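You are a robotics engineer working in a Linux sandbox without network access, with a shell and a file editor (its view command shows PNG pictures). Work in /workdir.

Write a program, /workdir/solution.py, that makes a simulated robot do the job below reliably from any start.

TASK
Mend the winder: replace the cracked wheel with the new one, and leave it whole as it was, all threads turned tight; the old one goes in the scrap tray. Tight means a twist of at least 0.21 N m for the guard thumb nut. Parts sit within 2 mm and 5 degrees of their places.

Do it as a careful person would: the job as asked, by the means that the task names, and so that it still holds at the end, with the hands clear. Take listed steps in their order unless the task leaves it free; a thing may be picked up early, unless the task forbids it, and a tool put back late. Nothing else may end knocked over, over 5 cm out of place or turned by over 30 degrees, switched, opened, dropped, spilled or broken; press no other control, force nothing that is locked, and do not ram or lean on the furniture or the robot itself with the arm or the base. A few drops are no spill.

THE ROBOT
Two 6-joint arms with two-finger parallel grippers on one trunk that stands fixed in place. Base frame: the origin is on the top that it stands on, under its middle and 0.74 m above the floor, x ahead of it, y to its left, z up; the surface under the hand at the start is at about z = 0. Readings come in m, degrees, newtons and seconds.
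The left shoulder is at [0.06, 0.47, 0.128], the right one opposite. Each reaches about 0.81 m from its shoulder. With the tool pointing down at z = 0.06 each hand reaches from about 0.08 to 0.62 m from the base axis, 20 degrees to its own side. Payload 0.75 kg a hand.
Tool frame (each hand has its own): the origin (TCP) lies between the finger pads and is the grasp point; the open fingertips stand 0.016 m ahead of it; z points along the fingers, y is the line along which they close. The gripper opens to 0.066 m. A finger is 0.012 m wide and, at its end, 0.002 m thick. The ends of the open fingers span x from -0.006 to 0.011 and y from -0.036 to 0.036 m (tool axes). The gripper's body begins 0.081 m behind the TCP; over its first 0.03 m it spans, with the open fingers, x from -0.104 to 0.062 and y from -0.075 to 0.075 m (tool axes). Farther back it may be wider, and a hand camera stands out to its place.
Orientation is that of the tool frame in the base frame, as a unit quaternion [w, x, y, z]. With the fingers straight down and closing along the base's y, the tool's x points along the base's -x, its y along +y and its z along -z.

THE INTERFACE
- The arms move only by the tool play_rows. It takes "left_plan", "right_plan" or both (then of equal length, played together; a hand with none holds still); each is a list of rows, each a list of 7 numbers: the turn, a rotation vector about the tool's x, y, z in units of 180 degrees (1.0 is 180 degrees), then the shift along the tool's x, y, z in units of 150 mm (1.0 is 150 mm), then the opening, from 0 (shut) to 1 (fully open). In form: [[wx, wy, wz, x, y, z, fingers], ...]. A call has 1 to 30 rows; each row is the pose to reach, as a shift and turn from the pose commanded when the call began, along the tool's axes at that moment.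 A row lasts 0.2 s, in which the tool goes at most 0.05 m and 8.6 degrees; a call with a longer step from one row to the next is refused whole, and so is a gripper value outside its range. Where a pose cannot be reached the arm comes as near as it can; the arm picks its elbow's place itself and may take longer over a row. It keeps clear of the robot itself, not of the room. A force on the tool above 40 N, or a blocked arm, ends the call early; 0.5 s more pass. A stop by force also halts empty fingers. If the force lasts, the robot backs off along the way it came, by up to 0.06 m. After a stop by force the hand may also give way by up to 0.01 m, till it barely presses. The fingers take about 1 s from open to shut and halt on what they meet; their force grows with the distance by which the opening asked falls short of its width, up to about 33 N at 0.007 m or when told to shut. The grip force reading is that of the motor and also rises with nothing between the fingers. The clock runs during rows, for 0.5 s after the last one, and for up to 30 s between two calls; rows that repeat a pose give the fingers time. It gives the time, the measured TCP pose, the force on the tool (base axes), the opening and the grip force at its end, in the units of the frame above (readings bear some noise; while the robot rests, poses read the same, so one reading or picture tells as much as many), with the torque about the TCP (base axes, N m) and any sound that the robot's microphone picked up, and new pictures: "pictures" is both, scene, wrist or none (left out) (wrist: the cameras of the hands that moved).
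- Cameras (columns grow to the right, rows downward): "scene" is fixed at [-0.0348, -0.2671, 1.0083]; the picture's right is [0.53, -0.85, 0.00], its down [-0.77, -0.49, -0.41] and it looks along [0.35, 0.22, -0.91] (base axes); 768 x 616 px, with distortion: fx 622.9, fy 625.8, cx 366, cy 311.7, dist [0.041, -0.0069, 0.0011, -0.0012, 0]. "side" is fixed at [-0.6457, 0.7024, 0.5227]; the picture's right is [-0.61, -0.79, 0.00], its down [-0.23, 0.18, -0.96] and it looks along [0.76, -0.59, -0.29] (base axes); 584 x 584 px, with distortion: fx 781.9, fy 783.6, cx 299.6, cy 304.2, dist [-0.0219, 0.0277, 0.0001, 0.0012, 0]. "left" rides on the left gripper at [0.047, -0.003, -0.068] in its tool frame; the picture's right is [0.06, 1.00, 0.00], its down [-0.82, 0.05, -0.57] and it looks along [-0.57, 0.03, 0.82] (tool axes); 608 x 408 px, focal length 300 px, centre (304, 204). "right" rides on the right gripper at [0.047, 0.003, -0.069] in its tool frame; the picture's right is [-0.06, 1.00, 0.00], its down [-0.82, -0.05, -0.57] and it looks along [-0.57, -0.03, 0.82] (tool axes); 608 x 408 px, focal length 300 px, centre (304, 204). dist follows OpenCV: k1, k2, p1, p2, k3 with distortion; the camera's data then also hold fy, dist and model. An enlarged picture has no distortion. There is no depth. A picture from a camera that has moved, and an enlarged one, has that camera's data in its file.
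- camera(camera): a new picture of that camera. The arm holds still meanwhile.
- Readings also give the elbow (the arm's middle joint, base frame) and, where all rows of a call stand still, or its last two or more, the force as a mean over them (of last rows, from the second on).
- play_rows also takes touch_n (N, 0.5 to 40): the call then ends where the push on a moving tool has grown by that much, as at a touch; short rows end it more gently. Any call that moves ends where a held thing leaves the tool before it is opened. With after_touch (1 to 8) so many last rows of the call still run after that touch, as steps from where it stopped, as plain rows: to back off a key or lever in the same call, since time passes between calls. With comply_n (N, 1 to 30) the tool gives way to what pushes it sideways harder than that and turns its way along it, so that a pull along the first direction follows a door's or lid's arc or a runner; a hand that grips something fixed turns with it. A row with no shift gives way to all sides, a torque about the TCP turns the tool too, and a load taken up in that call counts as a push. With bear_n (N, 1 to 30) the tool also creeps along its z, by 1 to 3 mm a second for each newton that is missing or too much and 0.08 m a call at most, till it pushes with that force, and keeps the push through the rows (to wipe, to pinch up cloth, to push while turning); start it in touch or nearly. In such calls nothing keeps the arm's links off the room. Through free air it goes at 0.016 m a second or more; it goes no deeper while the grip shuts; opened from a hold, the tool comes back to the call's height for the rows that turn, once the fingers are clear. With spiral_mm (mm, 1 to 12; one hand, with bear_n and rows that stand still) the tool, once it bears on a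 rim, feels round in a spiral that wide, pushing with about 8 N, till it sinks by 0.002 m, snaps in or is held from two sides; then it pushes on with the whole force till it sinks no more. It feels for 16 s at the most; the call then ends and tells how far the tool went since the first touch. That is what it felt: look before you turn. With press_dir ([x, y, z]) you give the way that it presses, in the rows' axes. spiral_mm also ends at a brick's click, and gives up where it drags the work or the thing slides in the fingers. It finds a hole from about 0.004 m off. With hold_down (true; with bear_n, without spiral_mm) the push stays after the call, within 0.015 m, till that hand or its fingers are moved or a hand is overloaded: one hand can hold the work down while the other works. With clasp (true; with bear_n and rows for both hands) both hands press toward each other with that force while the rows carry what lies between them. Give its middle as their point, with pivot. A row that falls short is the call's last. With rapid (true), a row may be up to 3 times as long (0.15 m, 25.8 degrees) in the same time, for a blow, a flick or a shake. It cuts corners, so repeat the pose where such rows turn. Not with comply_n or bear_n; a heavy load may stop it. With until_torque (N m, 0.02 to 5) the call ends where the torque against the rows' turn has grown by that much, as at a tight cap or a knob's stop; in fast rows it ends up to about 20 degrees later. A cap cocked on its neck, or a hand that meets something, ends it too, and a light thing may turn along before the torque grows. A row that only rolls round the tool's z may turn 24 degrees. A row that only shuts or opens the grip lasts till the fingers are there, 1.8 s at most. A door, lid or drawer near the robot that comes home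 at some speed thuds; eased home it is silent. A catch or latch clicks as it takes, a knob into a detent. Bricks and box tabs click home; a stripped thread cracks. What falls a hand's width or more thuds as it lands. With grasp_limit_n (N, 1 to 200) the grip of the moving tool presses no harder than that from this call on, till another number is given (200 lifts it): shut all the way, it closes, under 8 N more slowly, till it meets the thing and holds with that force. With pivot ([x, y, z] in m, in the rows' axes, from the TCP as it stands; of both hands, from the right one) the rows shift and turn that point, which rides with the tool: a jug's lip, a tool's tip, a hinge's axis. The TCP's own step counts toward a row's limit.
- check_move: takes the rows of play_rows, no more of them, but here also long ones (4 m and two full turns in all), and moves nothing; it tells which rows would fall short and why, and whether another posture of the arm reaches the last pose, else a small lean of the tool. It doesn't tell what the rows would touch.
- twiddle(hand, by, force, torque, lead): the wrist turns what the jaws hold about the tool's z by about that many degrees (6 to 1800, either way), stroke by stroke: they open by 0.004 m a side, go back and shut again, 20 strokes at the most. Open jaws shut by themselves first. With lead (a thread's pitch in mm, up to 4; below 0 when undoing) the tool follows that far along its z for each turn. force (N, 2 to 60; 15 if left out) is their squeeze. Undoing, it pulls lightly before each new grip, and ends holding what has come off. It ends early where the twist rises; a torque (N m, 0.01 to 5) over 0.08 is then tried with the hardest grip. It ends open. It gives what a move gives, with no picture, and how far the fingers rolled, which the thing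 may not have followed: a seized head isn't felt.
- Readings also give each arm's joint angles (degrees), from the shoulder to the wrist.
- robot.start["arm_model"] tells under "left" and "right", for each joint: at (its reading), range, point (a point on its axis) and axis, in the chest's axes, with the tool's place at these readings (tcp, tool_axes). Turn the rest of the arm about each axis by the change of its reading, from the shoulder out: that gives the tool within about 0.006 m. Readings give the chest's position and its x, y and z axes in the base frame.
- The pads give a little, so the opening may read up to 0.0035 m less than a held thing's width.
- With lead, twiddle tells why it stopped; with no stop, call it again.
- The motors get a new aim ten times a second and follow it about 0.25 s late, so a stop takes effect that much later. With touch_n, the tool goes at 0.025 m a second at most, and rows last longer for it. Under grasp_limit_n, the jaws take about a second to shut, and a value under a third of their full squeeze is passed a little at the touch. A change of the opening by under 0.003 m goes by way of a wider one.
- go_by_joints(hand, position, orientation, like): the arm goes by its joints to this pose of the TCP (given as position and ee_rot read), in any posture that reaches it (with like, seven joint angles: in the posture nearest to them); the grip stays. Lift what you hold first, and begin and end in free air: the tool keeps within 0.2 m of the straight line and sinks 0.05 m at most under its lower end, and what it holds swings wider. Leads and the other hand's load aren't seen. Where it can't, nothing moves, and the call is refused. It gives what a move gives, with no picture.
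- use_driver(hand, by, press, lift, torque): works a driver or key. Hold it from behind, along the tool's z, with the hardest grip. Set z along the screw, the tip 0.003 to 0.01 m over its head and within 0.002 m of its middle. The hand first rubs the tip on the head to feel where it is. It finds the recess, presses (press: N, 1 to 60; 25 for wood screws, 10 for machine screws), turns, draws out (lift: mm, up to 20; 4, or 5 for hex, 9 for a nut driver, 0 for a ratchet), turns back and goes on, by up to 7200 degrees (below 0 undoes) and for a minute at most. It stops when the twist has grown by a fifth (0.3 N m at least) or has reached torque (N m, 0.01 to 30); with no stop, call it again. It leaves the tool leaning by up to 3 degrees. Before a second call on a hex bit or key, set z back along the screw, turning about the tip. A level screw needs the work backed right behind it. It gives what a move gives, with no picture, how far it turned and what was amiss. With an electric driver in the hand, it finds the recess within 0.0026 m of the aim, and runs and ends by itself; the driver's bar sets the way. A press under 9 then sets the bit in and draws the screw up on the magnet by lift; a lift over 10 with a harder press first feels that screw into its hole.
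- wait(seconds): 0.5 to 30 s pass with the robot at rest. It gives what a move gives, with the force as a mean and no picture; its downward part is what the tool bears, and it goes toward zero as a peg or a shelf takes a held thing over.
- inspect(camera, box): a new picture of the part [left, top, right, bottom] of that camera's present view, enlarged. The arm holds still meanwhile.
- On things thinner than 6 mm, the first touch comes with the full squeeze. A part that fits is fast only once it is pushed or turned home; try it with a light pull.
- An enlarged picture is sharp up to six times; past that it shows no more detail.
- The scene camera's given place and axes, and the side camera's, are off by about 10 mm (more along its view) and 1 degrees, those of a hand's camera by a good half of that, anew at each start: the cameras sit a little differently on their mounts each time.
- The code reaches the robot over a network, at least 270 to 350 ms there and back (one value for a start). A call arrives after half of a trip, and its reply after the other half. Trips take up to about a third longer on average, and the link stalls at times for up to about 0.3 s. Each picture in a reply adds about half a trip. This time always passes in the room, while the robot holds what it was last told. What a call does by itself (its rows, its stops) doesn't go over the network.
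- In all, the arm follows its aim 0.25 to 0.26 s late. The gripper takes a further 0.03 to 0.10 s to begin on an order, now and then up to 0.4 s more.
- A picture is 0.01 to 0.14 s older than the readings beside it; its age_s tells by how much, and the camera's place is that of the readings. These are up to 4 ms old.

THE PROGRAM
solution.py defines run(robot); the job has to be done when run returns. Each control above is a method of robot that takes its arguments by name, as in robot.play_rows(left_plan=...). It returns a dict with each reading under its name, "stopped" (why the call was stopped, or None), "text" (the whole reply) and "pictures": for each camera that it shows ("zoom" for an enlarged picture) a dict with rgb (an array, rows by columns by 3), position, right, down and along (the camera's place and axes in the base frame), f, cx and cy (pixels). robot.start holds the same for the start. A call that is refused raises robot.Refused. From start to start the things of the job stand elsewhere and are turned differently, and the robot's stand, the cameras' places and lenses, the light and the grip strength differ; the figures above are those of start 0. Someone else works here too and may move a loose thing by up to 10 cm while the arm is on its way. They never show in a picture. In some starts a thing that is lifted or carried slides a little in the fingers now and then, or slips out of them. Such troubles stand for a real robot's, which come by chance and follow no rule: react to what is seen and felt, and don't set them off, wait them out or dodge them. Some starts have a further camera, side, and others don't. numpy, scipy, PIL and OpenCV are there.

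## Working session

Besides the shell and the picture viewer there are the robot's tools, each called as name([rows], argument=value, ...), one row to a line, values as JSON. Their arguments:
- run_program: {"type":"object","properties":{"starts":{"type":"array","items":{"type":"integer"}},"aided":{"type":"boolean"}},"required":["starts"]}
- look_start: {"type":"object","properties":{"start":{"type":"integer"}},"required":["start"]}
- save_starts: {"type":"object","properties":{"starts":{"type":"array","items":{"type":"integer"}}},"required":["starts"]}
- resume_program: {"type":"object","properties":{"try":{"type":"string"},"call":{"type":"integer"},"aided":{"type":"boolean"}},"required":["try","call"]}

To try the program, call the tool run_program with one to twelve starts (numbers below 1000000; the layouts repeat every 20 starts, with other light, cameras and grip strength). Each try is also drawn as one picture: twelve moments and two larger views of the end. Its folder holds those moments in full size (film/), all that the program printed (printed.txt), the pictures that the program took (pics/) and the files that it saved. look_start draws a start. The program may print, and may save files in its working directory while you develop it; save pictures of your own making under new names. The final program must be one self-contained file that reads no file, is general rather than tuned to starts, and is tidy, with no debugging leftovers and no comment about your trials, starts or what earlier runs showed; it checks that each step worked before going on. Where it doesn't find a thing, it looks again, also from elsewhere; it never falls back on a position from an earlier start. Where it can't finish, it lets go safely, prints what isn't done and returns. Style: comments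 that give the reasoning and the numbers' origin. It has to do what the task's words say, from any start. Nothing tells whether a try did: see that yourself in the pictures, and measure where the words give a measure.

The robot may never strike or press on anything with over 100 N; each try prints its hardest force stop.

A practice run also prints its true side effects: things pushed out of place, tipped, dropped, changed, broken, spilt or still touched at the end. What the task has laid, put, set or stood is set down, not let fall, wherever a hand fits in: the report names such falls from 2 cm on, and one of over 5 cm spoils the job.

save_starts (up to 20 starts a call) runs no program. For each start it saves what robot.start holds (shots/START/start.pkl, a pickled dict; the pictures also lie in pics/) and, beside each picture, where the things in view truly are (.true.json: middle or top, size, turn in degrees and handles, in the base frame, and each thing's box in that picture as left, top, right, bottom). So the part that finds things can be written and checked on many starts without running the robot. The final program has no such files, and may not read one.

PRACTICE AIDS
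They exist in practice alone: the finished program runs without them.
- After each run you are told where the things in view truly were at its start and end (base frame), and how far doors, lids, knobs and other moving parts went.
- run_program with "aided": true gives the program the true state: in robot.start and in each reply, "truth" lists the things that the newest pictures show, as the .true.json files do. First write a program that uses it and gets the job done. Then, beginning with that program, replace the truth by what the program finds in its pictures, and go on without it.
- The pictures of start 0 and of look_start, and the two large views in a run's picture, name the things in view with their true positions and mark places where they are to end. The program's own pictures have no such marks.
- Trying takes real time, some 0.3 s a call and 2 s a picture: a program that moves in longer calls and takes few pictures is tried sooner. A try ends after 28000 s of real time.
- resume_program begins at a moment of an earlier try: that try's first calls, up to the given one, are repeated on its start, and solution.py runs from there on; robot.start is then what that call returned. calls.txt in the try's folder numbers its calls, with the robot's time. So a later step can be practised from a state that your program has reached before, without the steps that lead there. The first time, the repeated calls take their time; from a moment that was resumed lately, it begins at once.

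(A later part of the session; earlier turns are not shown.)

```bash
cd /workdir && wc -l src/*.py && cat src/00_head.py src/10_geometry.py src/20_vision.py
```

```text
   11 src/00_head.py
   99 src/10_geometry.py
  283 src/20_vision.py
  153 src/30_things.py
  289 src/40_arm.py
  160 src/50_bench.py
  509 src/60_job.py
 1504 total
"""Mend the bobbin winder."""

import re
from contextlib import suppress
from itertools import islice

import cv2
import numpy as np
from scipy.ndimage import gaussian_filter, gaussian_filter1d
from scipy.spatial.transform import Rotation

# ---------------------------------------------------------------- geometry

UP = np.array([0.0, 0.0, 1.0])
FINGERS_DOWN = np.diag([-1.0, 1.0, -1.0])


class Trouble(Exception):
    """A step that didn't work and that the step itself can't put right."""


class Mishap(Trouble):
    """A slip or a miss, after which the step can be begun again."""


class OutOfReach(Mishap):
    """A pose that the arm can't take, or can't get to."""


def turn(rotvec):
    return Rotation.from_rotvec(rotvec).as_matrix()


def rotvec_of(axes):
    return Rotation.from_matrix(axes).as_rotvec()


def spin(degrees):
    return turn(UP * np.radians(degrees))


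def unit(v):
    return v / np.maximum(np.linalg.norm(v, axis=-1, keepdims=True), 1e-12)


def across(v):
    """Length of the horizontal part."""
    return np.hypot(v[..., 0], v[..., 1])


def bearing(v):
    return np.degrees(np.arctan2(v[1], v[0]))


def wrap(degrees):
    return (degrees + 180) % 360 - 180


def angle_between(a, b):
    return np.degrees(np.arccos(np.clip(unit(a) @ unit(b), -1, 1)))


def swing(a, b):
    """The smallest turn that takes direction a to direction b."""
    return turn(unit(np.cross(a, b)) * np.radians(angle_between(a, b)))


def at_height(p, z):
    return np.array([p[0], p[1], z])


def circle(radius, z=0.0, count=12):
    a = np.arange(count) * 2 * np.pi / count
    return np.c_[radius * np.cos(a), radius * np.sin(a), np.full(count, z)]


def grid(xs, ys, z=0.0):
    return np.array(np.meshgrid(xs, ys, z, indexing="ij")).reshape(3, -1).T


class Pose:
    """A frame: its origin p and its axes, the columns of R."""

    def __init__(self, p=(0, 0, 0), R=np.eye(3)):
        self.p, self.R = np.array(p, float), np.array(R, float)

    def __matmul__(self, other):
        return Pose(self.out(other.p), self.R @ other.R)

    def inverse(self):
        return Pose(-self.R.T @ self.p, self.R.T)

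    def out(self, points):
        return np.asarray(points) @ self.R.T + self.p

    def into(self, points):
        return (np.asarray(points) - self.p) @ self.R

    def shifted(self, by):
        return Pose(self.p + by, self.R)


def upright(R):
    """These tool axes, swung till the fingers point straight down."""
    return swing(R[:, 2], -UP) @ R


def pointing_down(p, yaw):
    return Pose(p, spin(yaw) @ FINGERS_DOWN)

# ---------------------------------------------------------------- seeing
# A colour is a function of hue (degrees), saturation and brightness (0..255)
# that gives 0..1. The things' hues are: guard and spool 3, bench 30, wheel hub
# 43, winder body and paper 55 (pale), tray 218. The ramps leave room for a
# camera's colour cast, for shade and for the lamp's glare.

WOOD_RGB = np.array([120, 90, 58])


def ramp(x, zero, one):
    return np.clip((x - zero) / (one - zero), 0, 1)


def red(h, s, v):
    return ramp(abs(h - 1), 21, 13) * ramp(s, 0.12, 0.25) * ramp(v, 20, 35)


def wood(h, s, v):
    return ramp(h, 10, 18) * ramp(h, 52, 43) * ramp(s, 0.18, 0.32) * ramp(v, 25, 40)


def cream(h, s, v):
    return ramp(h, 28, 38) * ramp(h, 130, 100) * ramp(s, 0.46, 0.36) * ramp(v, 60, 90)


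def paper(h, s, v):
    return ramp(s, 0.4, 0.3) * ramp(v, 80, 110)


def steel(h, s, v):
    return ramp(s, 0.32, 0.2) * ramp(v, 35, 50)


def yellow(h, s, v):
    """Brass, which the lamp's glare turns white."""
    return np.maximum(ramp(h, 30, 36) * ramp(h, 64, 56) * ramp(s, 0.35, 0.5) * ramp(v, 30, 50), ramp(v, 215, 240))


def black(h, s, v):
    return ramp(v * (1 + 2 * ramp(s, 0.25, 0.6)), 125, 85)


def new_tyre(h, s, v):
    return ramp(s, 0.45, 0.3) * ramp(v, 105, 75)


def old_tyre(h, s, v):
    return ramp(s, 0.35, 0.22) * ramp(v, 50, 75)


def blue(h, s, v):
    return ramp(abs(h - 218), 35, 20) * ramp(s, 0.15, 0.3)


def anything(h, s, v):
    return np.ones_like(v)


def but(colour):
    return lambda h, s, v: 1 - colour(h, s, v)


def either(one, other):
    return lambda h, s, v: np.maximum(one(h, s, v), other(h, s, v))


def hue_sat_val(rgb):
    h, s, v = cv2.split(cv2.cvtColor(rgb, cv2.COLOR_RGB2HSV))
    return (h + 60) % 360 - 60, s, v


class View:
    """A picture, freed of distortion, and the pose of the camera that took it."""

    def __init__(self, picture, gains=1.0):
        rgb = picture["rgb"]
        self.focal = np.array([picture["f"], picture.get("fy", picture["f"])], float)
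        self.middle = np.array([picture["cx"], picture["cy"]], float) - 0.5
        if np.any(picture.get("dist", 0)):
            lens = np.diag([*self.focal, 1.0])
            lens[:2, 2] = self.middle
            rgb = cv2.undistort(rgb, lens, np.array(picture["dist"], float))
        self.rgb = (rgb * gains).astype(np.float32)
        self.size = np.array(rgb.shape[1::-1])
        axes = np.c_[picture["right"], picture["down"], picture["along"]]
        self.pose = Pose(picture["position"], Rotation.from_matrix(axes).as_matrix())
        self.masked = np.zeros(rgb.shape[:2], np.uint8)
        self.layers = {}

    def project(self, points):
        q = self.pose.into(points)
        return q[..., :2] / np.maximum(q[..., 2:], 1e-3) * self.focal + self.middle

    def pixels(self, uv):
        """Row and column of each image point, and whether it is in plain view."""
        col, row = np.moveaxis(np.clip(np.rint(uv), 0, self.size - 1).astype(int), -1, 0)
        inside = np.all((uv > 3) & (uv < self.size - 4), axis=-1)
        return row, col, inside & (self.masked[row, col] == 0)

    def colour_at(self, points):
        row, col, seen = self.pixels(self.project(points))
        return np.median(self.rgb[row, col][seen], 0) if seen.any() else np.zeros(3)

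    def mask(self, points):
        """Leave out what lies behind this convex body, which is cut off just before the lens."""
        ahead = self.pose.into(points)[:, 2] - 0.01
        front, back = ahead > 0, ahead <= 0
        share = ahead[front, None, None] / (ahead[front, None, None] - ahead[back, None])
        cuts = points[front, None] + share * (points[back] - points[front, None])
        if front.any():
            uv = self.project(np.vstack([points[front], cuts.reshape(-1, 3)]))
            cv2.fillPoly(self.masked, [cv2.convexHull(uv.astype(np.int32))], 1)

    def scan(self, marks, spots, axes=np.eye(3)):
        """How well (0..1) a thing would match the picture at each of these spots.

        marks lists colours with the thing's points that must show them. Points
        out of view don't count, but a colour needs a third of its points in view.
        """
        score = np.ones(len(spots))
        for colour, points in marks:
            if colour not in self.layers:
                self.layers[colour] = colour(*hue_sat_val(cv2.blur(self.rgb, (2, 2))))
            left = np.flatnonzero(score > 0.25)
            row, col, seen = self.pixels(self.project(spots[left, None] + points @ axes.T))
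            hits = (self.layers[colour][row, col] * seen).sum(1)
            score[score <= 0.25] = 0
            score[left] *= hits / np.maximum(seen.sum(1), len(points) / 3)
        return score

    def candidates(self, marks, spots, yaws=(0,), count=4):
        """The best matching poses, at least 2 cm apart, with their scores."""
        scores = np.array([self.scan(marks, spots, spin(yaw)) for yaw in yaws])
        score, found = scores.max(0), []
        while len(found) < count and np.any(score > 0.3):
            best = score.argmax()
            found.append((Pose(spots[best], spin(yaws[scores[:, best].argmax()])), score[best]))
            score = score * (across(spots - spots[best]) > 0.02)
        return found

    def box_round(self, point, radius):
        """The part of the picture that holds this ball, at most six times enlarged."""
        half_height = radius * self.focal[1] / np.linalg.norm(point - self.pose.p)
        half = self.size / 2 * np.clip(2 * half_height / self.size[1], 1 / 6, 1)
        middle = np.clip(self.project(point), half, self.size - half)
        return [int(round(edge)) for edge in (*(middle - half), *(middle + half))]

    def edges(self, points, along, outward, inner, outer, reach):
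        """Seek the edge between two colours across an outline, up to reach pixels off.

        Gives the edge's image points, their normals, which were in view and which found.
        """
        uv = self.project(points)
        tangent = unit(self.project(points + 1e-4 * along) - uv)
        normal = tangent[:, ::-1] * [1, -1]
        normal *= np.sign(((self.project(points + 1e-4 * outward) - uv) * normal).sum(1))[:, None]
        beside = 5  # colours are judged this many half pixels off an edge, clear of its blur
        steps = np.arange(-2 * reach - beside, 2 * reach + beside + 1) / 2
        line = uv[:, None] + steps[:, None] * normal[:, None]
        profile = sum(cv2.remap(self.rgb, (line + k * tangent[:, None]).astype(np.float32), None,
                                cv2.INTER_LINEAR, borderMode=cv2.BORDER_REPLICATE)
                      for k in (-1, 0, 1)) / 3
        slope = np.linalg.norm(gaussian_filter1d(profile, 1.4, axis=1, order=1), axis=2)
        hsv = hue_sat_val(profile)
        match = np.roll(inner(*hsv), beside, 1) * np.roll(outer(*hsv), -beside, 1)
        peak = (slope >= np.roll(slope, 1, 1)) & (slope > np.roll(slope, -1, 1))
        score = slope * match * (peak & (match > 0.25)) * (1 - 0.5 * (steps / (reach + 1)) ** 2)
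        best = score[:, beside:-beside].argmax(1) + beside
        each = np.arange(len(best))
        # Blur mixes light, not grey levels: the true edge is where the light changes fastest.
        light = np.linalg.norm(gaussian_filter1d(profile ** 2.2, 1.4, axis=1, order=1), axis=2)
        top = best + light[each[:, None], best[:, None] + [-2, -1, 0, 1, 2]].argmax(1) - 2
        a, b, c = (light[each, top + k] for k in (-1, 0, 1))
        offset = steps[top] + np.clip(0.25 * (a - c) / np.minimum(a - 2 * b + c, -1e-6), -0.5, 0.5)
        edge = uv + offset[:, None] * normal
        seen = self.pixels(uv)[2]
        return edge, normal, seen, seen & self.pixels(edge)[2] & (score[each, best] > 1.0)

    def snap(self, outline, guess, doubt):
        """Shift a thing by up to twice the doubt, to where most of its outline runs along edges."""
        stretches = outline(guess.into(self.pose.p))
        points, along = (np.vstack([s[k] for s in stretches]) @ guess.R.T for k in (0, 1))
        points += guess.p
        tangent = unit(self.project(points + 1e-4 * along) - self.project(points)) @ [1, 1j]
        # Squared as complex numbers, the slopes of light and dark edges point the same way.
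        slope = (gaussian_filter(self.rgb, (1.5, 1.5, 0), (0, 1, 0))
                 + 1j * gaussian_filter(self.rgb, (1.5, 1.5, 0), (1, 0, 0)))
        edges = (slope ** 2).sum(2) / ((abs(slope) ** 2).sum(2) + 20)
        sideways, deep = np.linspace(-2, 2, 41), np.linspace(-2, 2, 9)
        shifts = grid(sideways, sideways, deep) @ swing(UP, guess.p - self.pose.p).T * np.max(doubt)
        row, col, seen = self.pixels(self.project(points + shifts[:, None]))
        score = -((edges[row, col] / tangent ** 2).real * seen).sum(1) / np.maximum(seen.sum(1), len(points) / 2)
        return guess.shifted(shifts[np.argmax(score - 0.01 * ((shifts / doubt) ** 2).sum(1))])

    def fit(self, outline, guess, shift_doubt, turn_doubt, snap=False):
        """Move a thing from its guessed pose till its outline lies on the picture's edges.

        outline(eye) lists, as seen from eye in the thing's frame, stretches of
        (points, along, outward, inner colour, outer colour). The doubts (m and
        degrees, for all or each axis) say how firmly the guess holds. Small things,
        whose edges crowd, are best snapped first. Gives the pose and the share of
        the visible outline that was found in its place.
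        """
        doubt = np.r_[np.ones(3) * shift_doubt, np.ones(3) * np.radians(turn_doubt)]
        scale = self.focal[0] / np.linalg.norm(guess.p - self.pose.p)  # pixels a metre
        pose = self.snap(outline, guess, shift_doubt) if snap else guess
        reach = 6 if snap else int(2.5 * doubt[:3].max() * scale)
        for reach in [r for r in (reach, reach // 2, reach // 2, reach // 4) if r > 3] + [3, 3]:
            stretches = [s for s in outline(pose.into(self.pose.p)) if len(s[0])]
            points = np.vstack([s[0] for s in stretches])
            edge, normal, seen, found = map(np.concatenate, zip(*(
                self.edges(pose.out(p), t @ pose.R.T, n @ pose.R.T, inner, outer, reach)
                for p, t, n, inner, outer in stretches)))
            for leniency in np.geomspace(reach / 2, reach / 6, 5):
                world = pose.out(points)
                uv = self.project(world)
                miss = ((uv - edge) * normal).sum(1)
                gain = np.stack([((self.project(world + 1e-5 * axis) - uv) * normal).sum(1) / 1e-5
                                 for axis in np.eye(3)], 1)
                slopes = np.c_[gain, np.cross(world - pose.p, gain)] * doubt
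                weight = found / (1 + (miss / leniency) ** 2) ** 2
                strayed = np.r_[pose.p - guess.p, rotvec_of(pose.R @ guess.R.T)] / doubt
                step = -doubt * np.linalg.solve((slopes.T * weight) @ slopes + np.eye(6),
                                                slopes.T @ (weight * miss) + strayed)
                pose = Pose(pose.p + step[:3], turn(step[3:]) @ pose.R)
        in_place = found & (abs(miss) < max(1.2, 0.0003 * scale))  # no edge is quite sharp
        return pose, in_place.sum() / max(seen.sum(), 30)


class Camera:
    def __init__(self, robot, name):
        self.robot, self.name, self.gains = robot, name, 1.0
        self.lens = View(robot.start["pictures"][name])

    def look(self, point=None, radius=None):
        """A new picture: the whole one, or that ball enlarged."""
        if point is None:
            return View(self.robot.camera(camera=self.name)["pictures"][self.name], self.gains)
        box = self.lens.box_round(point, radius)
        return View(self.robot.inspect(camera=self.name, box=box)["pictures"]["zoom"], self.gains)

    def balance(self, view, bench_points):
        """Undo a strong colour cast, judged by points that mostly show the bench."""
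        cast = np.log(view.colour_at(bench_points) / WOOD_RGB + 1e-3)
        if np.ptp(cast) > 0.3:  # grain and sheen account for up to 0.15
            self.gains = self.gains * np.exp(0.85 * (cast.mean() - cast))  # sheen makes it look stronger


def rim(radius, z, inner, outer, eye=None, arc=(0, 180), middle=(0, 0), count=72):
    """Outline of a level circle; given eye, only its stretch within so many degrees of the eye's side."""
    outward = circle(1.0, 0.0, count)
    if eye is not None:
        off = abs(wrap(np.arange(count) * 360 / count - bearing(eye - [*middle, 0])))
        outward = outward[(off >= arc[0]) & (off <= arc[1])]
    return radius * outward + [*middle, z], np.cross(UP, outward), outward, inner, outer


def far_side(radius, eye, middle=(0, 0)):
    """The arc of a cylinder's top edge that stands against the background."""
    return np.degrees(np.arccos(min(radius / across(eye - [*middle, 0]), 1))), 180


def flank(start, end, radius, side, inner, outer, eye, count):
    """Outline, on the given side, of a round bar that runs from start to end."""
    start, end = np.array(start, float), np.array(end, float)
    along = unit(end - start)
    sight = eye - start - along * ((eye - start) @ along)
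    sideways = unit(np.cross(along, sight))
    share = min(radius / np.linalg.norm(sight), 1.0)
    outward = unit(sight) * share + sideways * np.sign(sideways @ side) * np.sqrt(1 - share ** 2)
    return (np.linspace(start, end, count) + radius * outward,
            np.tile(along, (count, 1)), np.tile(outward, (count, 1)), inner, outer)


def polygon(corners, inner, outer, count):
    """Outline of a flat, convex shape; outer gives the colour beyond each of its sides."""
    corners = np.array(corners, float)
    stretches = []
    for start, end, beyond in zip(corners, np.roll(corners, -1, 0), outer):
        points = np.linspace(start, end, count + 4)[2:-2]
        stretches.append((points, np.tile(unit(end - start), (count, 1)),
                          np.tile(unit((start + end) / 2 - corners.mean(0)), (count, 1)), inner, beyond))
    return stretches
```

```bash
cd /workdir && cat src/30_things.py src/40_arm.py
```

```text
# ---------------------------------------------------------------- the things
# Sizes are measured from enlarged pictures. The winder's frame lies on the
# bench under the spindle, with y toward the spool. The leaflet's lies in
# the middle of its footprint, with x away from its printed face.

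BODY_X, BODY_Y, BODY_TOP, BODY_ROUNDING = (-0.0475, 0.0475), (-0.0798, 0.120), 0.0472, 0.009
SPOOL, SPOOL_RADIUS, SPOOL_TOP = (0.020, 0.0951), 0.0119, 0.0866
BOBBIN, BOBBIN_RADIUS, BOBBIN_TOP = (-0.020, -0.062), 0.0099, 0.0627
SPINDLE_TIP, PITCH, THREAD_TRAVEL = 0.0925, 0.00125, 0.0075
BENCH_X, BENCH_Y = (-0.44, 0.41), (-0.65, 0.65)  # the winder is screwed to it; a wall runs along its right edge
TRAY_X, TRAY_Y, TRAY_RIM, TRAY_WALL, TRAY_FLOOR = (-0.05, 0.05), (-0.065, 0.065), 0.025, 0.007, 0.004
LEAFLET_FOOT, LEAFLET_END, LEAFLET_RIDGE, LEAFLET_LEAN = 0.0965, 0.21, 0.265, 0.14
LEAFLET_FACE = unit(np.array([-LEAFLET_RIDGE, 0, LEAFLET_LEAN]))


def border(xs, ys, z, grow=0.0):
    """Points round a rectangle that is grown by that much."""
    (x0, x1), (y0, y1) = np.add(xs, (-grow, grow)), np.add(ys, (-grow, grow))
    return np.vstack([grid((x0, x1), np.linspace(y0, y1, 9), z), grid(np.linspace(x0, x1, 6)[1:-1], (y0, y1), z)])


def winder_outline(eye):
    """The body's rounded upper edges, the spool and the bobbin."""
    r = BODY_ROUNDING
    (x0, x1), (y0, y1), z = np.add(BODY_X, (r, -r)), np.add(BODY_Y, (r, -r)), BODY_TOP - r
    stretches = []
    for start, end, side, count in (((x0, y0, z), (x0, y1, z), (-1, 0, 0), 50),
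                                    ((x1, y0, z), (x1, y1, z), (1, 0, 0), 50),
                                    ((x0, y0, z), (x1, y0, z), (0, -1, 0), 25),
                                    ((x0, y1, z), (x1, y1, z), (0, 1, 0), 25)):
        if (eye - start) @ side < r:  # else the wall below this edge shows, and hides its outline
            stretches.append(flank(start, end, r, side + 0.2 * UP, cream, wood, eye, count))
    sideways = np.cross(UP, eye - [*SPOOL, 0])
    if across(sideways) > 0.03:
        stretches += [flank((*SPOOL, 0.054), (*SPOOL, 0.084), SPOOL_RADIUS, side, red, but(red), eye, 10)
                      for side in (sideways, -sideways)]
    return stretches + [rim(radius, top, colour, but(colour), eye, far_side(radius, eye, middle), middle, 36)
                        for middle, radius, top, colour in ((SPOOL, SPOOL_RADIUS, SPOOL_TOP, red),
                                                            (BOBBIN, BOBBIN_RADIUS, BOBBIN_TOP, steel))]


def tray_outline(eye):
    corners = grid(TRAY_X, TRAY_Y, TRAY_RIM - 0.001)[[0, 1, 3, 2]]
    sides = polygon(corners, blue, [but(blue)] * 4, 20)
    return [side for side in sides if (eye - side[0][0]) @ side[2][0] < 0]


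def on_leaflet(ys, heights):
    points = grid(0.0, ys, heights)
    points[:, 0] = LEAFLET_LEAN * points[:, 2] / LEAFLET_RIDGE - LEAFLET_FOOT
    return points


def leaflet_outline(eye):
    corners = on_leaflet((-LEAFLET_END, LEAFLET_END), (0.0, LEAFLET_RIDGE))[[0, 2, 3, 1]]
    return polygon(corners, paper, [wood] + [but(paper)] * 3, 30)


WINDER_MARKS = [(cream, border(BODY_X, BODY_Y, BODY_TOP, -0.008)),
                (but(cream), border(BODY_X, BODY_Y, 0.02, 0.02))]
SPOOL_MARK = (red, circle(0.007, SPOOL_TOP - 0.003, 8) + [*SPOOL, 0])
TRAY_MARKS = [(blue, border(TRAY_X, TRAY_Y, TRAY_RIM, -0.008)),
              (but(blue), border(TRAY_X, TRAY_Y, 0.015, 0.012))]
LEAFLET_MARKS = [(paper, on_leaflet(np.linspace(-0.195, 0.195, 9), (0.015, 0.12))),
                 (wood, grid(-LEAFLET_FOOT - 0.015, np.linspace(-0.2, 0.2, 12))),
                 (but(paper), on_leaflet((-0.23, 0.23), (0.01, 0.04, 0.08, 0.14, 0.2))),
                 (paper, on_leaflet((-0.195, 0.195), (0.04, 0.08, 0.14, 0.2)))]
LEAFLET_HULL = np.vstack([on_leaflet((-LEAFLET_END, LEAFLET_END), (0.0, LEAFLET_RIDGE)),
                          grid(LEAFLET_FOOT, (-LEAFLET_END, LEAFLET_END))])


class Part:
    """A round part of the stack. Its frame lies in the middle of its top face."""

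    name = radius = height = seated_top = colour = marks = None
    yaws, turn_doubt = (0,), 1.5  # how it may be turned, as far as that shows
    bore = None  # how far the bore reaches down from the top face
    bite = None  # how far the top face lies beyond the TCP in a grasp

    def __init__(self):
        self.grasped = Pose((0, 0, self.bite), FINGERS_DOWN)  # its place in the tool frame, as aimed for
        self.opening = min(2 * self.radius + 0.016, FULL_OPENING)
        self.pose = None  # where it was last seen or left; None while in a hand or out of sight

    def hull(self, margin=0.001):
        return np.vstack([circle(self.radius + margin, z, 24) for z in (margin, -self.height)])

    def looks_right(self, view, pose):
        return True


class Nut(Part):
    name, radius, height, bore, seated_top, bite = "thumb nut", 0.015, 0.015, 0.015, 0.087, 0.0055
    colour = staticmethod(steel)
    marks = [(steel, np.vstack([circle(0.008), circle(0.012)])), (but(steel), circle(0.0205, -0.004, 16))]

    def outline(self, eye):
        return [rim(0.0143, 0.0, steel, anything), rim(0.0054, 0.0, anything, steel, count=24)]


class Guard(Part):
    name, radius, height, bore, seated_top, bite = "guard", 0.029, 0.026, 0.003, 0.072, 0.002
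    colour = staticmethod(red)
    marks = [(red, np.vstack([circle(0.021), circle(0.026)])), (but(red), circle(0.037, -0.008, 16))]

    def outline(self, eye):
        return [rim(0.029, -0.0005, red, but(red), eye, far_side(0.029, eye) if across(eye) > 0.059 else (0, 180), count=90)]


class Wheel(Part):
    radius, height, bore, seated_top, bite = 0.0195, 0.013, 0.013, 0.0645, 0.0065

    def __init__(self, name, tyre):
        super().__init__()
        self.name, self.tyre, self.colour = name, tyre, tyre
        self.marks = [(yellow, circle(0.009)), (tyre, circle(0.016))]

    def outline(self, eye):
        """The hub's chamfer is lit on the near side; elsewhere it is as dark as a new tyre."""
        near = far_side(self.radius, eye)[0]
        return [rim(0.0134, 0.0, yellow, self.tyre, eye, (0, 40)),
                rim(0.0128 if self.tyre is new_tyre else 0.0133, 0.0, yellow, self.tyre, eye, (80, 180)),
                rim(self.radius, -0.0012, self.tyre, anything, eye, (near + 10, 180)),
                rim(self.radius, -0.012, self.tyre, anything, eye, (0, near - 10))]

    def looks_right(self, view, pose):
        """The old tyre has gone grey: its brightness is 105 to 150, the new one's 35 to 55."""
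        return (view.colour_at(pose.out(circle(0.016))).max() > 75) == (self.tyre is old_tyre)


class OnRim(Part):
    """A part that has fallen and stands on its rim. Its frame lies on top of the rim, with x along its axis."""

    yaws, turn_doubt, bite = range(0, 180, 20), (0.5, 0.5, 10), 0.0

    def __init__(self, part):
        self.part, self.name, self.radius, self.height = part, part.name, part.radius, 2 * part.radius
        self.face = Pose((part.height / 2, 0, -part.radius), turn([0, np.pi / 2, 0]))  # the part's own frame
        self.marks = [(part.colour, circle(0.3 * part.height, -0.002)),
                      (but(part.colour), circle(1.2 * part.radius + 0.005, -part.radius, 16))]
        super().__init__()

    def outline(self, eye):
        part, eye = self.part, self.face.into(eye)
        colours, sideways = (part.colour, anything), np.cross(UP, eye)
        stretches = [flank((0, 0, -0.002), (0, 0, 0.002 - part.height), part.radius, side, *colours, eye, 10)
                     for side in (sideways, -sideways)]
        far = far_side(part.radius, eye)
        for z, out in ((0, UP), (-part.height, -UP)):
            points, along, outward, *_ = rim(part.radius - 0.0005, z, *colours, eye, far if (eye - z * UP) @ out > 0 else (0, far[0]))
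            stretches.append((points, along, outward + out, *colours))
        return [(self.face.out(p), t @ self.face.R.T, n @ self.face.R.T, *colours) for p, t, n, *_ in stretches]

# ---------------------------------------------------------------- an arm

FULL_OPENING = 0.066
WRIST = 0.200     # behind the TCP; this and the next from robot.start["arm_model"]
STRETCH = 0.606   # shoulder to wrist with a straight elbow
ROLL_LIMIT = 155  # the last joint stops at 175 degrees either way


def finger_edges(opening, side):
    """Tip corner and upward direction of a finger's front and back edge, in the tool frame."""
    flip, gap = np.array([1, side, 1]), np.array([0, opening / 2, 0])
    return ((gap + [0.0080, 0.0003, 0.0172]) * flip, flip * [0.160, 0.545, -1],
            (gap + [-0.0019, 0.0, 0.0156]) * flip, flip * [-0.366, 0.105, -1])


def fingers_outline(opening):
    stretches = []
    for side in (-1, 1):
        front, up_front, back, up_back = finger_edges(opening, side)
        for start, end, outward, count in (
                (front + 0.002 * up_front, front + 0.022 * up_front, (1, side, 0), 25),
                (back + 0.002 * up_back, back + 0.030 * up_back, (0, -side, 0), 25),
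                (0.85 * front + 0.15 * back, 0.15 * front + 0.85 * back, (0, -side, 0.3), 10)):
            stretches.append((np.linspace(start, end, count), np.tile(unit(end - start), (count, 1)),
                              np.tile(outward, (count, 1)), black, but(black)))
    return lambda eye: stretches


def finger_hull(opening, side):
    """A finger is a wedge: 12 mm wide at its tip, 56 by 30 mm at its root."""
    return np.vstack([grid((-0.003, 0.009), side * (opening / 2 + np.array([-0.0005, 0.003])), 0.0175),
                      grid((-0.028, 0.028), side * (opening / 2 + np.array([0.004, 0.033])), -0.045)])


def hand_points(opening):
    """Points on the fingers, their rail, the camera, its mount and the wrist, in the tool frame."""
    fingers = [np.linspace(*np.split(finger_hull(opening, side), 2), 8).reshape(-1, 3) for side in (-1, 1)]
    return np.vstack(fingers + [border((-0.02, 0.02), (-0.076, 0.076), -0.068),
                                grid((0.045, 0.065), (-0.012, 0.012), -0.066),
                                grid((-0.06, -0.083, -0.106), (-0.025, 0, 0.025), (-0.081, -0.125)),
                                circle(0.045, -0.14), circle(0.045, -0.2)])


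class Arm:
    """One arm. Poses given to and by it are true ones, as far as its camera has shown.

    The motors' readings are off by millimetres and degrees, but by the same
    amount in the same posture. That error is measured against the winder.
    """

    def __init__(self, robot, side):
        self.robot, self.side, self.camera = robot, side, Camera(robot, side)
        self.shoulder = np.add(robot.start["chest position"], robot.start["arm_model"][side]["point"][1])
        self.load, self.held = None, None  # the part in the fingers, and its pose in the tool frame
        self.note(robot.start)
        self.aim = self.read  # what the motors are told
        self.grip = 1.0
        self.mount = self.read.inverse() @ self.camera.lens.pose  # the camera's pose in the tool frame
        self.calibrated = False
        self.shift_error, self.turn_error = np.zeros(3), np.zeros(3)

    def note(self, reply):
        w, x, y, z = reply[self.side + "_ee_rot"]
        self.read = Pose(reply[self.side + "_position"], Rotation.from_quat([x, y, z, w]).as_matrix())
        self.opening = reply[self.side + "_opening"]
        self.moment = reply[self.side + "_moment"][2]

    # -- where the tool is

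    def heading(self, p):
        return bearing(p - self.shoulder)

    @property
    def tool(self):
        # The turn error comes from the arm's joints, so it swings round with the arm.
        error = turn(spin(self.heading(self.read.p)) @ self.turn_error)
        return Pose(self.read.p + self.shift_error, error @ self.read.R)

    def reading_for(self, pose):
        p = pose.p - self.shift_error
        return Pose(p, turn(spin(self.heading(p)) @ self.turn_error).T @ pose.R)

    def correct(self, true):
        """Take this as the tool's true pose at the present readings."""
        self.shift_error = true.p - self.read.p
        self.turn_error = spin(-self.heading(self.read.p)) @ rotvec_of(true.R @ self.read.R.T)

    def roll(self, pose):
        """The last joint's angle."""
        return wrap(bearing(np.cross(pose.R[:, 1], UP)) - self.heading(pose.p))

    def slack(self, pose):
        """By how much the arm could stretch farther than this pose needs."""
        return STRETCH - np.linalg.norm(self.reading_for(pose).out([0, 0, -WRIST]) - self.shoulder)

    def reaches(self, p):
        """Whether the fingers can point straight down there, with the elbow still well bent."""
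        return self.slack(pointing_down(p, 0)) > 0.02

    def elbow(self, pose):
        """The elbow's rear corner from above: it swings out behind the shoulder as the arm folds."""
        wrist = pose.out([0, 0, -WRIST]) - self.shoulder
        pitch = np.arctan2(wrist[2], across(wrist)) + np.arccos(min(np.linalg.norm(wrist) / STRETCH, 1))
        return self.shoulder + unit(at_height(wrist, 0)) * (STRETCH / 2 * np.cos(pitch) - 0.085)

    def within_reach(self, pose):
        """The pose, leant toward the shoulder if the wrist would be too far out."""
        reading = self.reading_for(pose)
        back, home = -reading.R[:, 2], self.shoulder - reading.p
        far = np.linalg.norm(home)
        widest = np.arccos(np.clip((far ** 2 + WRIST ** 2 - (STRETCH - 0.012) ** 2) / (2 * far * WRIST), -1, 1))
        lean = max(np.radians(angle_between(back, home)) - widest, 0)
        return Pose(pose.p, turn(unit(np.cross(back, home)) * lean) @ pose.R)

    # -- its camera

    def look(self, point=None, radius=None):
        self.camera.lens.pose = self.tool @ self.mount
        view = self.camera.look(point, radius)
        view.pose = self.camera.lens.pose
        for side in (-1, 1):
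            view.mask(self.tool.out(finger_hull(self.opening, side)))
        return view

    def calibrate(self):
        """Find where the camera sits on the hand, from how it sees the empty fingers."""
        view = self.camera.look()
        view.pose = self.mount
        fingers, share = view.fit(fingers_outline(self.opening), Pose(), 0.006, 0.6)
        if share > 0.75 and np.linalg.norm(fingers.p) < 0.025:
            self.mount = fingers.inverse() @ self.mount
            self.calibrated = True
        return self.calibrated

    # -- moving

    def plan(self, aims):
        """These aims as the rows of a call. A turn of over 180 degrees goes on the same way round."""
        rows, turned = [], np.zeros(3)
        for aim in aims:
            step = self.aim.inverse() @ aim
            short = rotvec_of(step.R) / np.pi
            turned = min(short, short - 2 * unit(short), key=lambda way: np.linalg.norm(way - turned))
            rows.append([*turned.tolist(), *(step.p / 0.15).tolist(), self.grip])
        return {self.side + "_plan": rows}

    def blocked(self, aims):
        """For up to 30 aims along this way, the last included: whether the arm would fall short of them.

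        The mast on the robot's trunk leans this way or that, and only the robot itself knows how.
        """
        aims = aims[::-int(np.ceil(len(aims) / 30))][::-1]
        short = re.search(r"fall short: row ([\d, ]+)", self.robot.check_move(**self.plan(aims))["text"])
        numbers = re.findall(r"\d+", short[1]) if short else []
        return [str(row + 1) in numbers for row in range(len(aims))]

    def play(self, aims, **options):
        """Send the motors through these aims, one a row. Tells whether all rows ran."""
        for first in range(0, len(aims), 30):
            batch = aims[first:first + 30]
            reply = self.robot.play_rows(**self.plan(batch), **options)
            self.note(reply)
            missing = self.read.inverse() @ batch[-1]  # sag and friction account for 0.02 m and 8 degrees
            short = "out of reach" in reply["text"] and (
                np.linalg.norm(missing.p) > 0.025 or np.degrees(np.linalg.norm(rotvec_of(missing.R))) > 12)
            if not reply["stopped"] and not short:
                self.aim = batch[-1]
            elif not short and "line" in reply["stopped"]:  # after a touch, the aim is level with the tool
                way = unit(batch[-1].p - self.aim.p)
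                self.aim = self.aim.shifted(way * ((self.read.p - self.aim.p) @ way))
            else:
                self.aim = self.read
            self.check_load()
            if short:
                raise OutOfReach(f"the {self.side} arm fell short")
            if reply["stopped"]:
                return False
        return True

    def check_load(self):
        if self.load and self.opening < 2 * self.load.radius - 0.008:
            part, self.load = self.load, None
            raise Mishap(f"the {part.name} slipped out of the fingers")

    def line(self, start, end, step, degrees=8.2):
        """Poses from start to end; the tool rolls the way that its last joint allows."""
        yaw = (self.heading(end.p) + self.roll(end)) - (self.heading(start.p) + self.roll(start))
        lean = rotvec_of(spin(-yaw) @ end.R @ start.R.T)
        swept = abs(yaw) + np.degrees(np.linalg.norm(lean))
        count = int(max(np.linalg.norm(end.p - start.p) / step, swept / degrees)) + 1  # a row may turn 8.6
        return [Pose(start.p + k * (end.p - start.p), spin(k * yaw) @ turn(k * lean) @ start.R)
                for k in np.arange(1, count + 1) / count]

    def route(self, *poses, step=0.025):
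        """The aims that lead through these poses."""
        aims = [self.aim]
        for pose in poses:
            aims += self.line(aims[-1], self.reading_for(self.within_reach(pose)), step)
        return aims[1:]

    def go(self, *poses, step=0.025):
        if not self.play(self.route(*poses, step=step)):
            raise Mishap(f"the {self.side} arm met something on its way")

    def shift(self, by, step=0.006, **options):
        return self.play(self.line(self.aim, self.aim.shifted(by), step), **options)

    def nudge(self, pose):
        """Move the aim by what is still missing, which makes up for sag and friction."""
        now = self.tool
        self.play(self.line(self.aim, Pose(self.aim.p + pose.p - now.p, pose.R @ now.R.T @ self.aim.R), 0.006))

    def centre(self, pose, tolerance):
        """Bring the tool over this pose. Its height stays, as reversing that upsets the rest."""
        for _ in range(6):
            if across(self.tool.p - pose.p) < tolerance and angle_between(self.tool.R[:, 2], pose.R[:, 2]) < 1:
                break
            self.nudge(Pose(at_height(pose.p, self.tool.p[2]), pose.R))

    def lower(self, pose):
        """Go down to this pose in steps, each of which makes up for the sideways error."""
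        stuck = 0.0
        while self.tool.p[2] > pose.p[2] + 0.0012 and stuck < 0.03:  # friction alone holds back 0.02 m
            height = self.tool.p[2]
            drop = min(height - pose.p[2], 0.006)
            self.nudge(Pose(at_height(pose.p, height - drop), pose.R))
            stuck = stuck + drop if height - self.tool.p[2] < 0.0005 else 0.0

    def settle(self, pose):
        """Bring the tool to this pose from above or, if it has gone too far, from below."""
        self.lower(pose.shifted(UP * 0.0005))
        for _ in range(4):
            if self.tool.p[2] < pose.p[2] - 0.002:
                self.nudge(pose)
        self.centre(pose, 0.0012)

    def sink(self, height, force):
        """Go straight down till something bears the tool, as is expected at this height.

        Friction can feel like a touch, so an early one counts only if it comes
        again. Tells by how much the tool has stayed above the height.
        """
        for _ in range(6):
            before = self.tool.p[2]
            free = self.shift(-UP * (max(before - height, 0) + 0.016), step=0.004, touch_n=force)
            left = self.tool.p[2] - height
            if left < -0.008 or not free and (left < 0.0015 or before - self.tool.p[2] < 0.001):
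                break
        return left

    def wiggle(self):
        """Bear down with about 10 N while circling and rolling a little, so that a bore finds its shaft.

        A plain push doesn't do it: the joints' friction keeps the hand from giving way sideways.
        """
        self.play([Pose(self.aim.p + spin(45 * k) @ [0.0035 * min((24 - k) / 4, 1), 0, -0.009 * min(k / 5, 1)],
                        spin(10 * np.sin(k * np.pi / 6)) @ self.aim.R) for k in range(1, 25)])

    def rolls(self, degrees):
        """The aims for a roll about the fingers' axis, anticlockwise from above."""
        count = int(abs(degrees) / 23.5) + 1  # a row that only rolls may turn 24 degrees
        return [self.aim @ Pose(R=spin(-degrees * k / count)) for k in range(1, count + 1)]

    def roll_range(self):
        """Between which angles the last joint can turn here."""
        now, ends = self.roll(self.read), []
        for end in (-ROLL_LIMIT, ROLL_LIMIT):
            blocked = self.blocked(self.rolls(end - now))
            ends.append(now + (end - now) * max(blocked.index(True) - 1, 0) / len(blocked) if any(blocked) else end)
        return ends

    def twist(self, degrees, rise=0.0, rest=0, **options):
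        """Roll and rise by that much, and then stand still for some rows."""
        aims = self.rolls(degrees)
        aims = [aim @ Pose((0, 0, -rise * (k + 1) / len(aims))) for k, aim in enumerate(aims)]
        return self.play(aims + aims[-1:] * rest, **options)

    def open(self, opening):
        if self.load:
            self.load.pose, self.load = self.tool @ self.held, None
        self.grip = opening / FULL_OPENING
        self.play([self.aim])

    def shut_on(self, part):
        """Tells whether the fingers have stopped at the part's width; the pads give 0.0035 m at most."""
        self.open(0.0)
        self.held = self.tool.inverse() @ part.pose
        return -0.005 < self.opening - 2 * part.radius < 0.002
```

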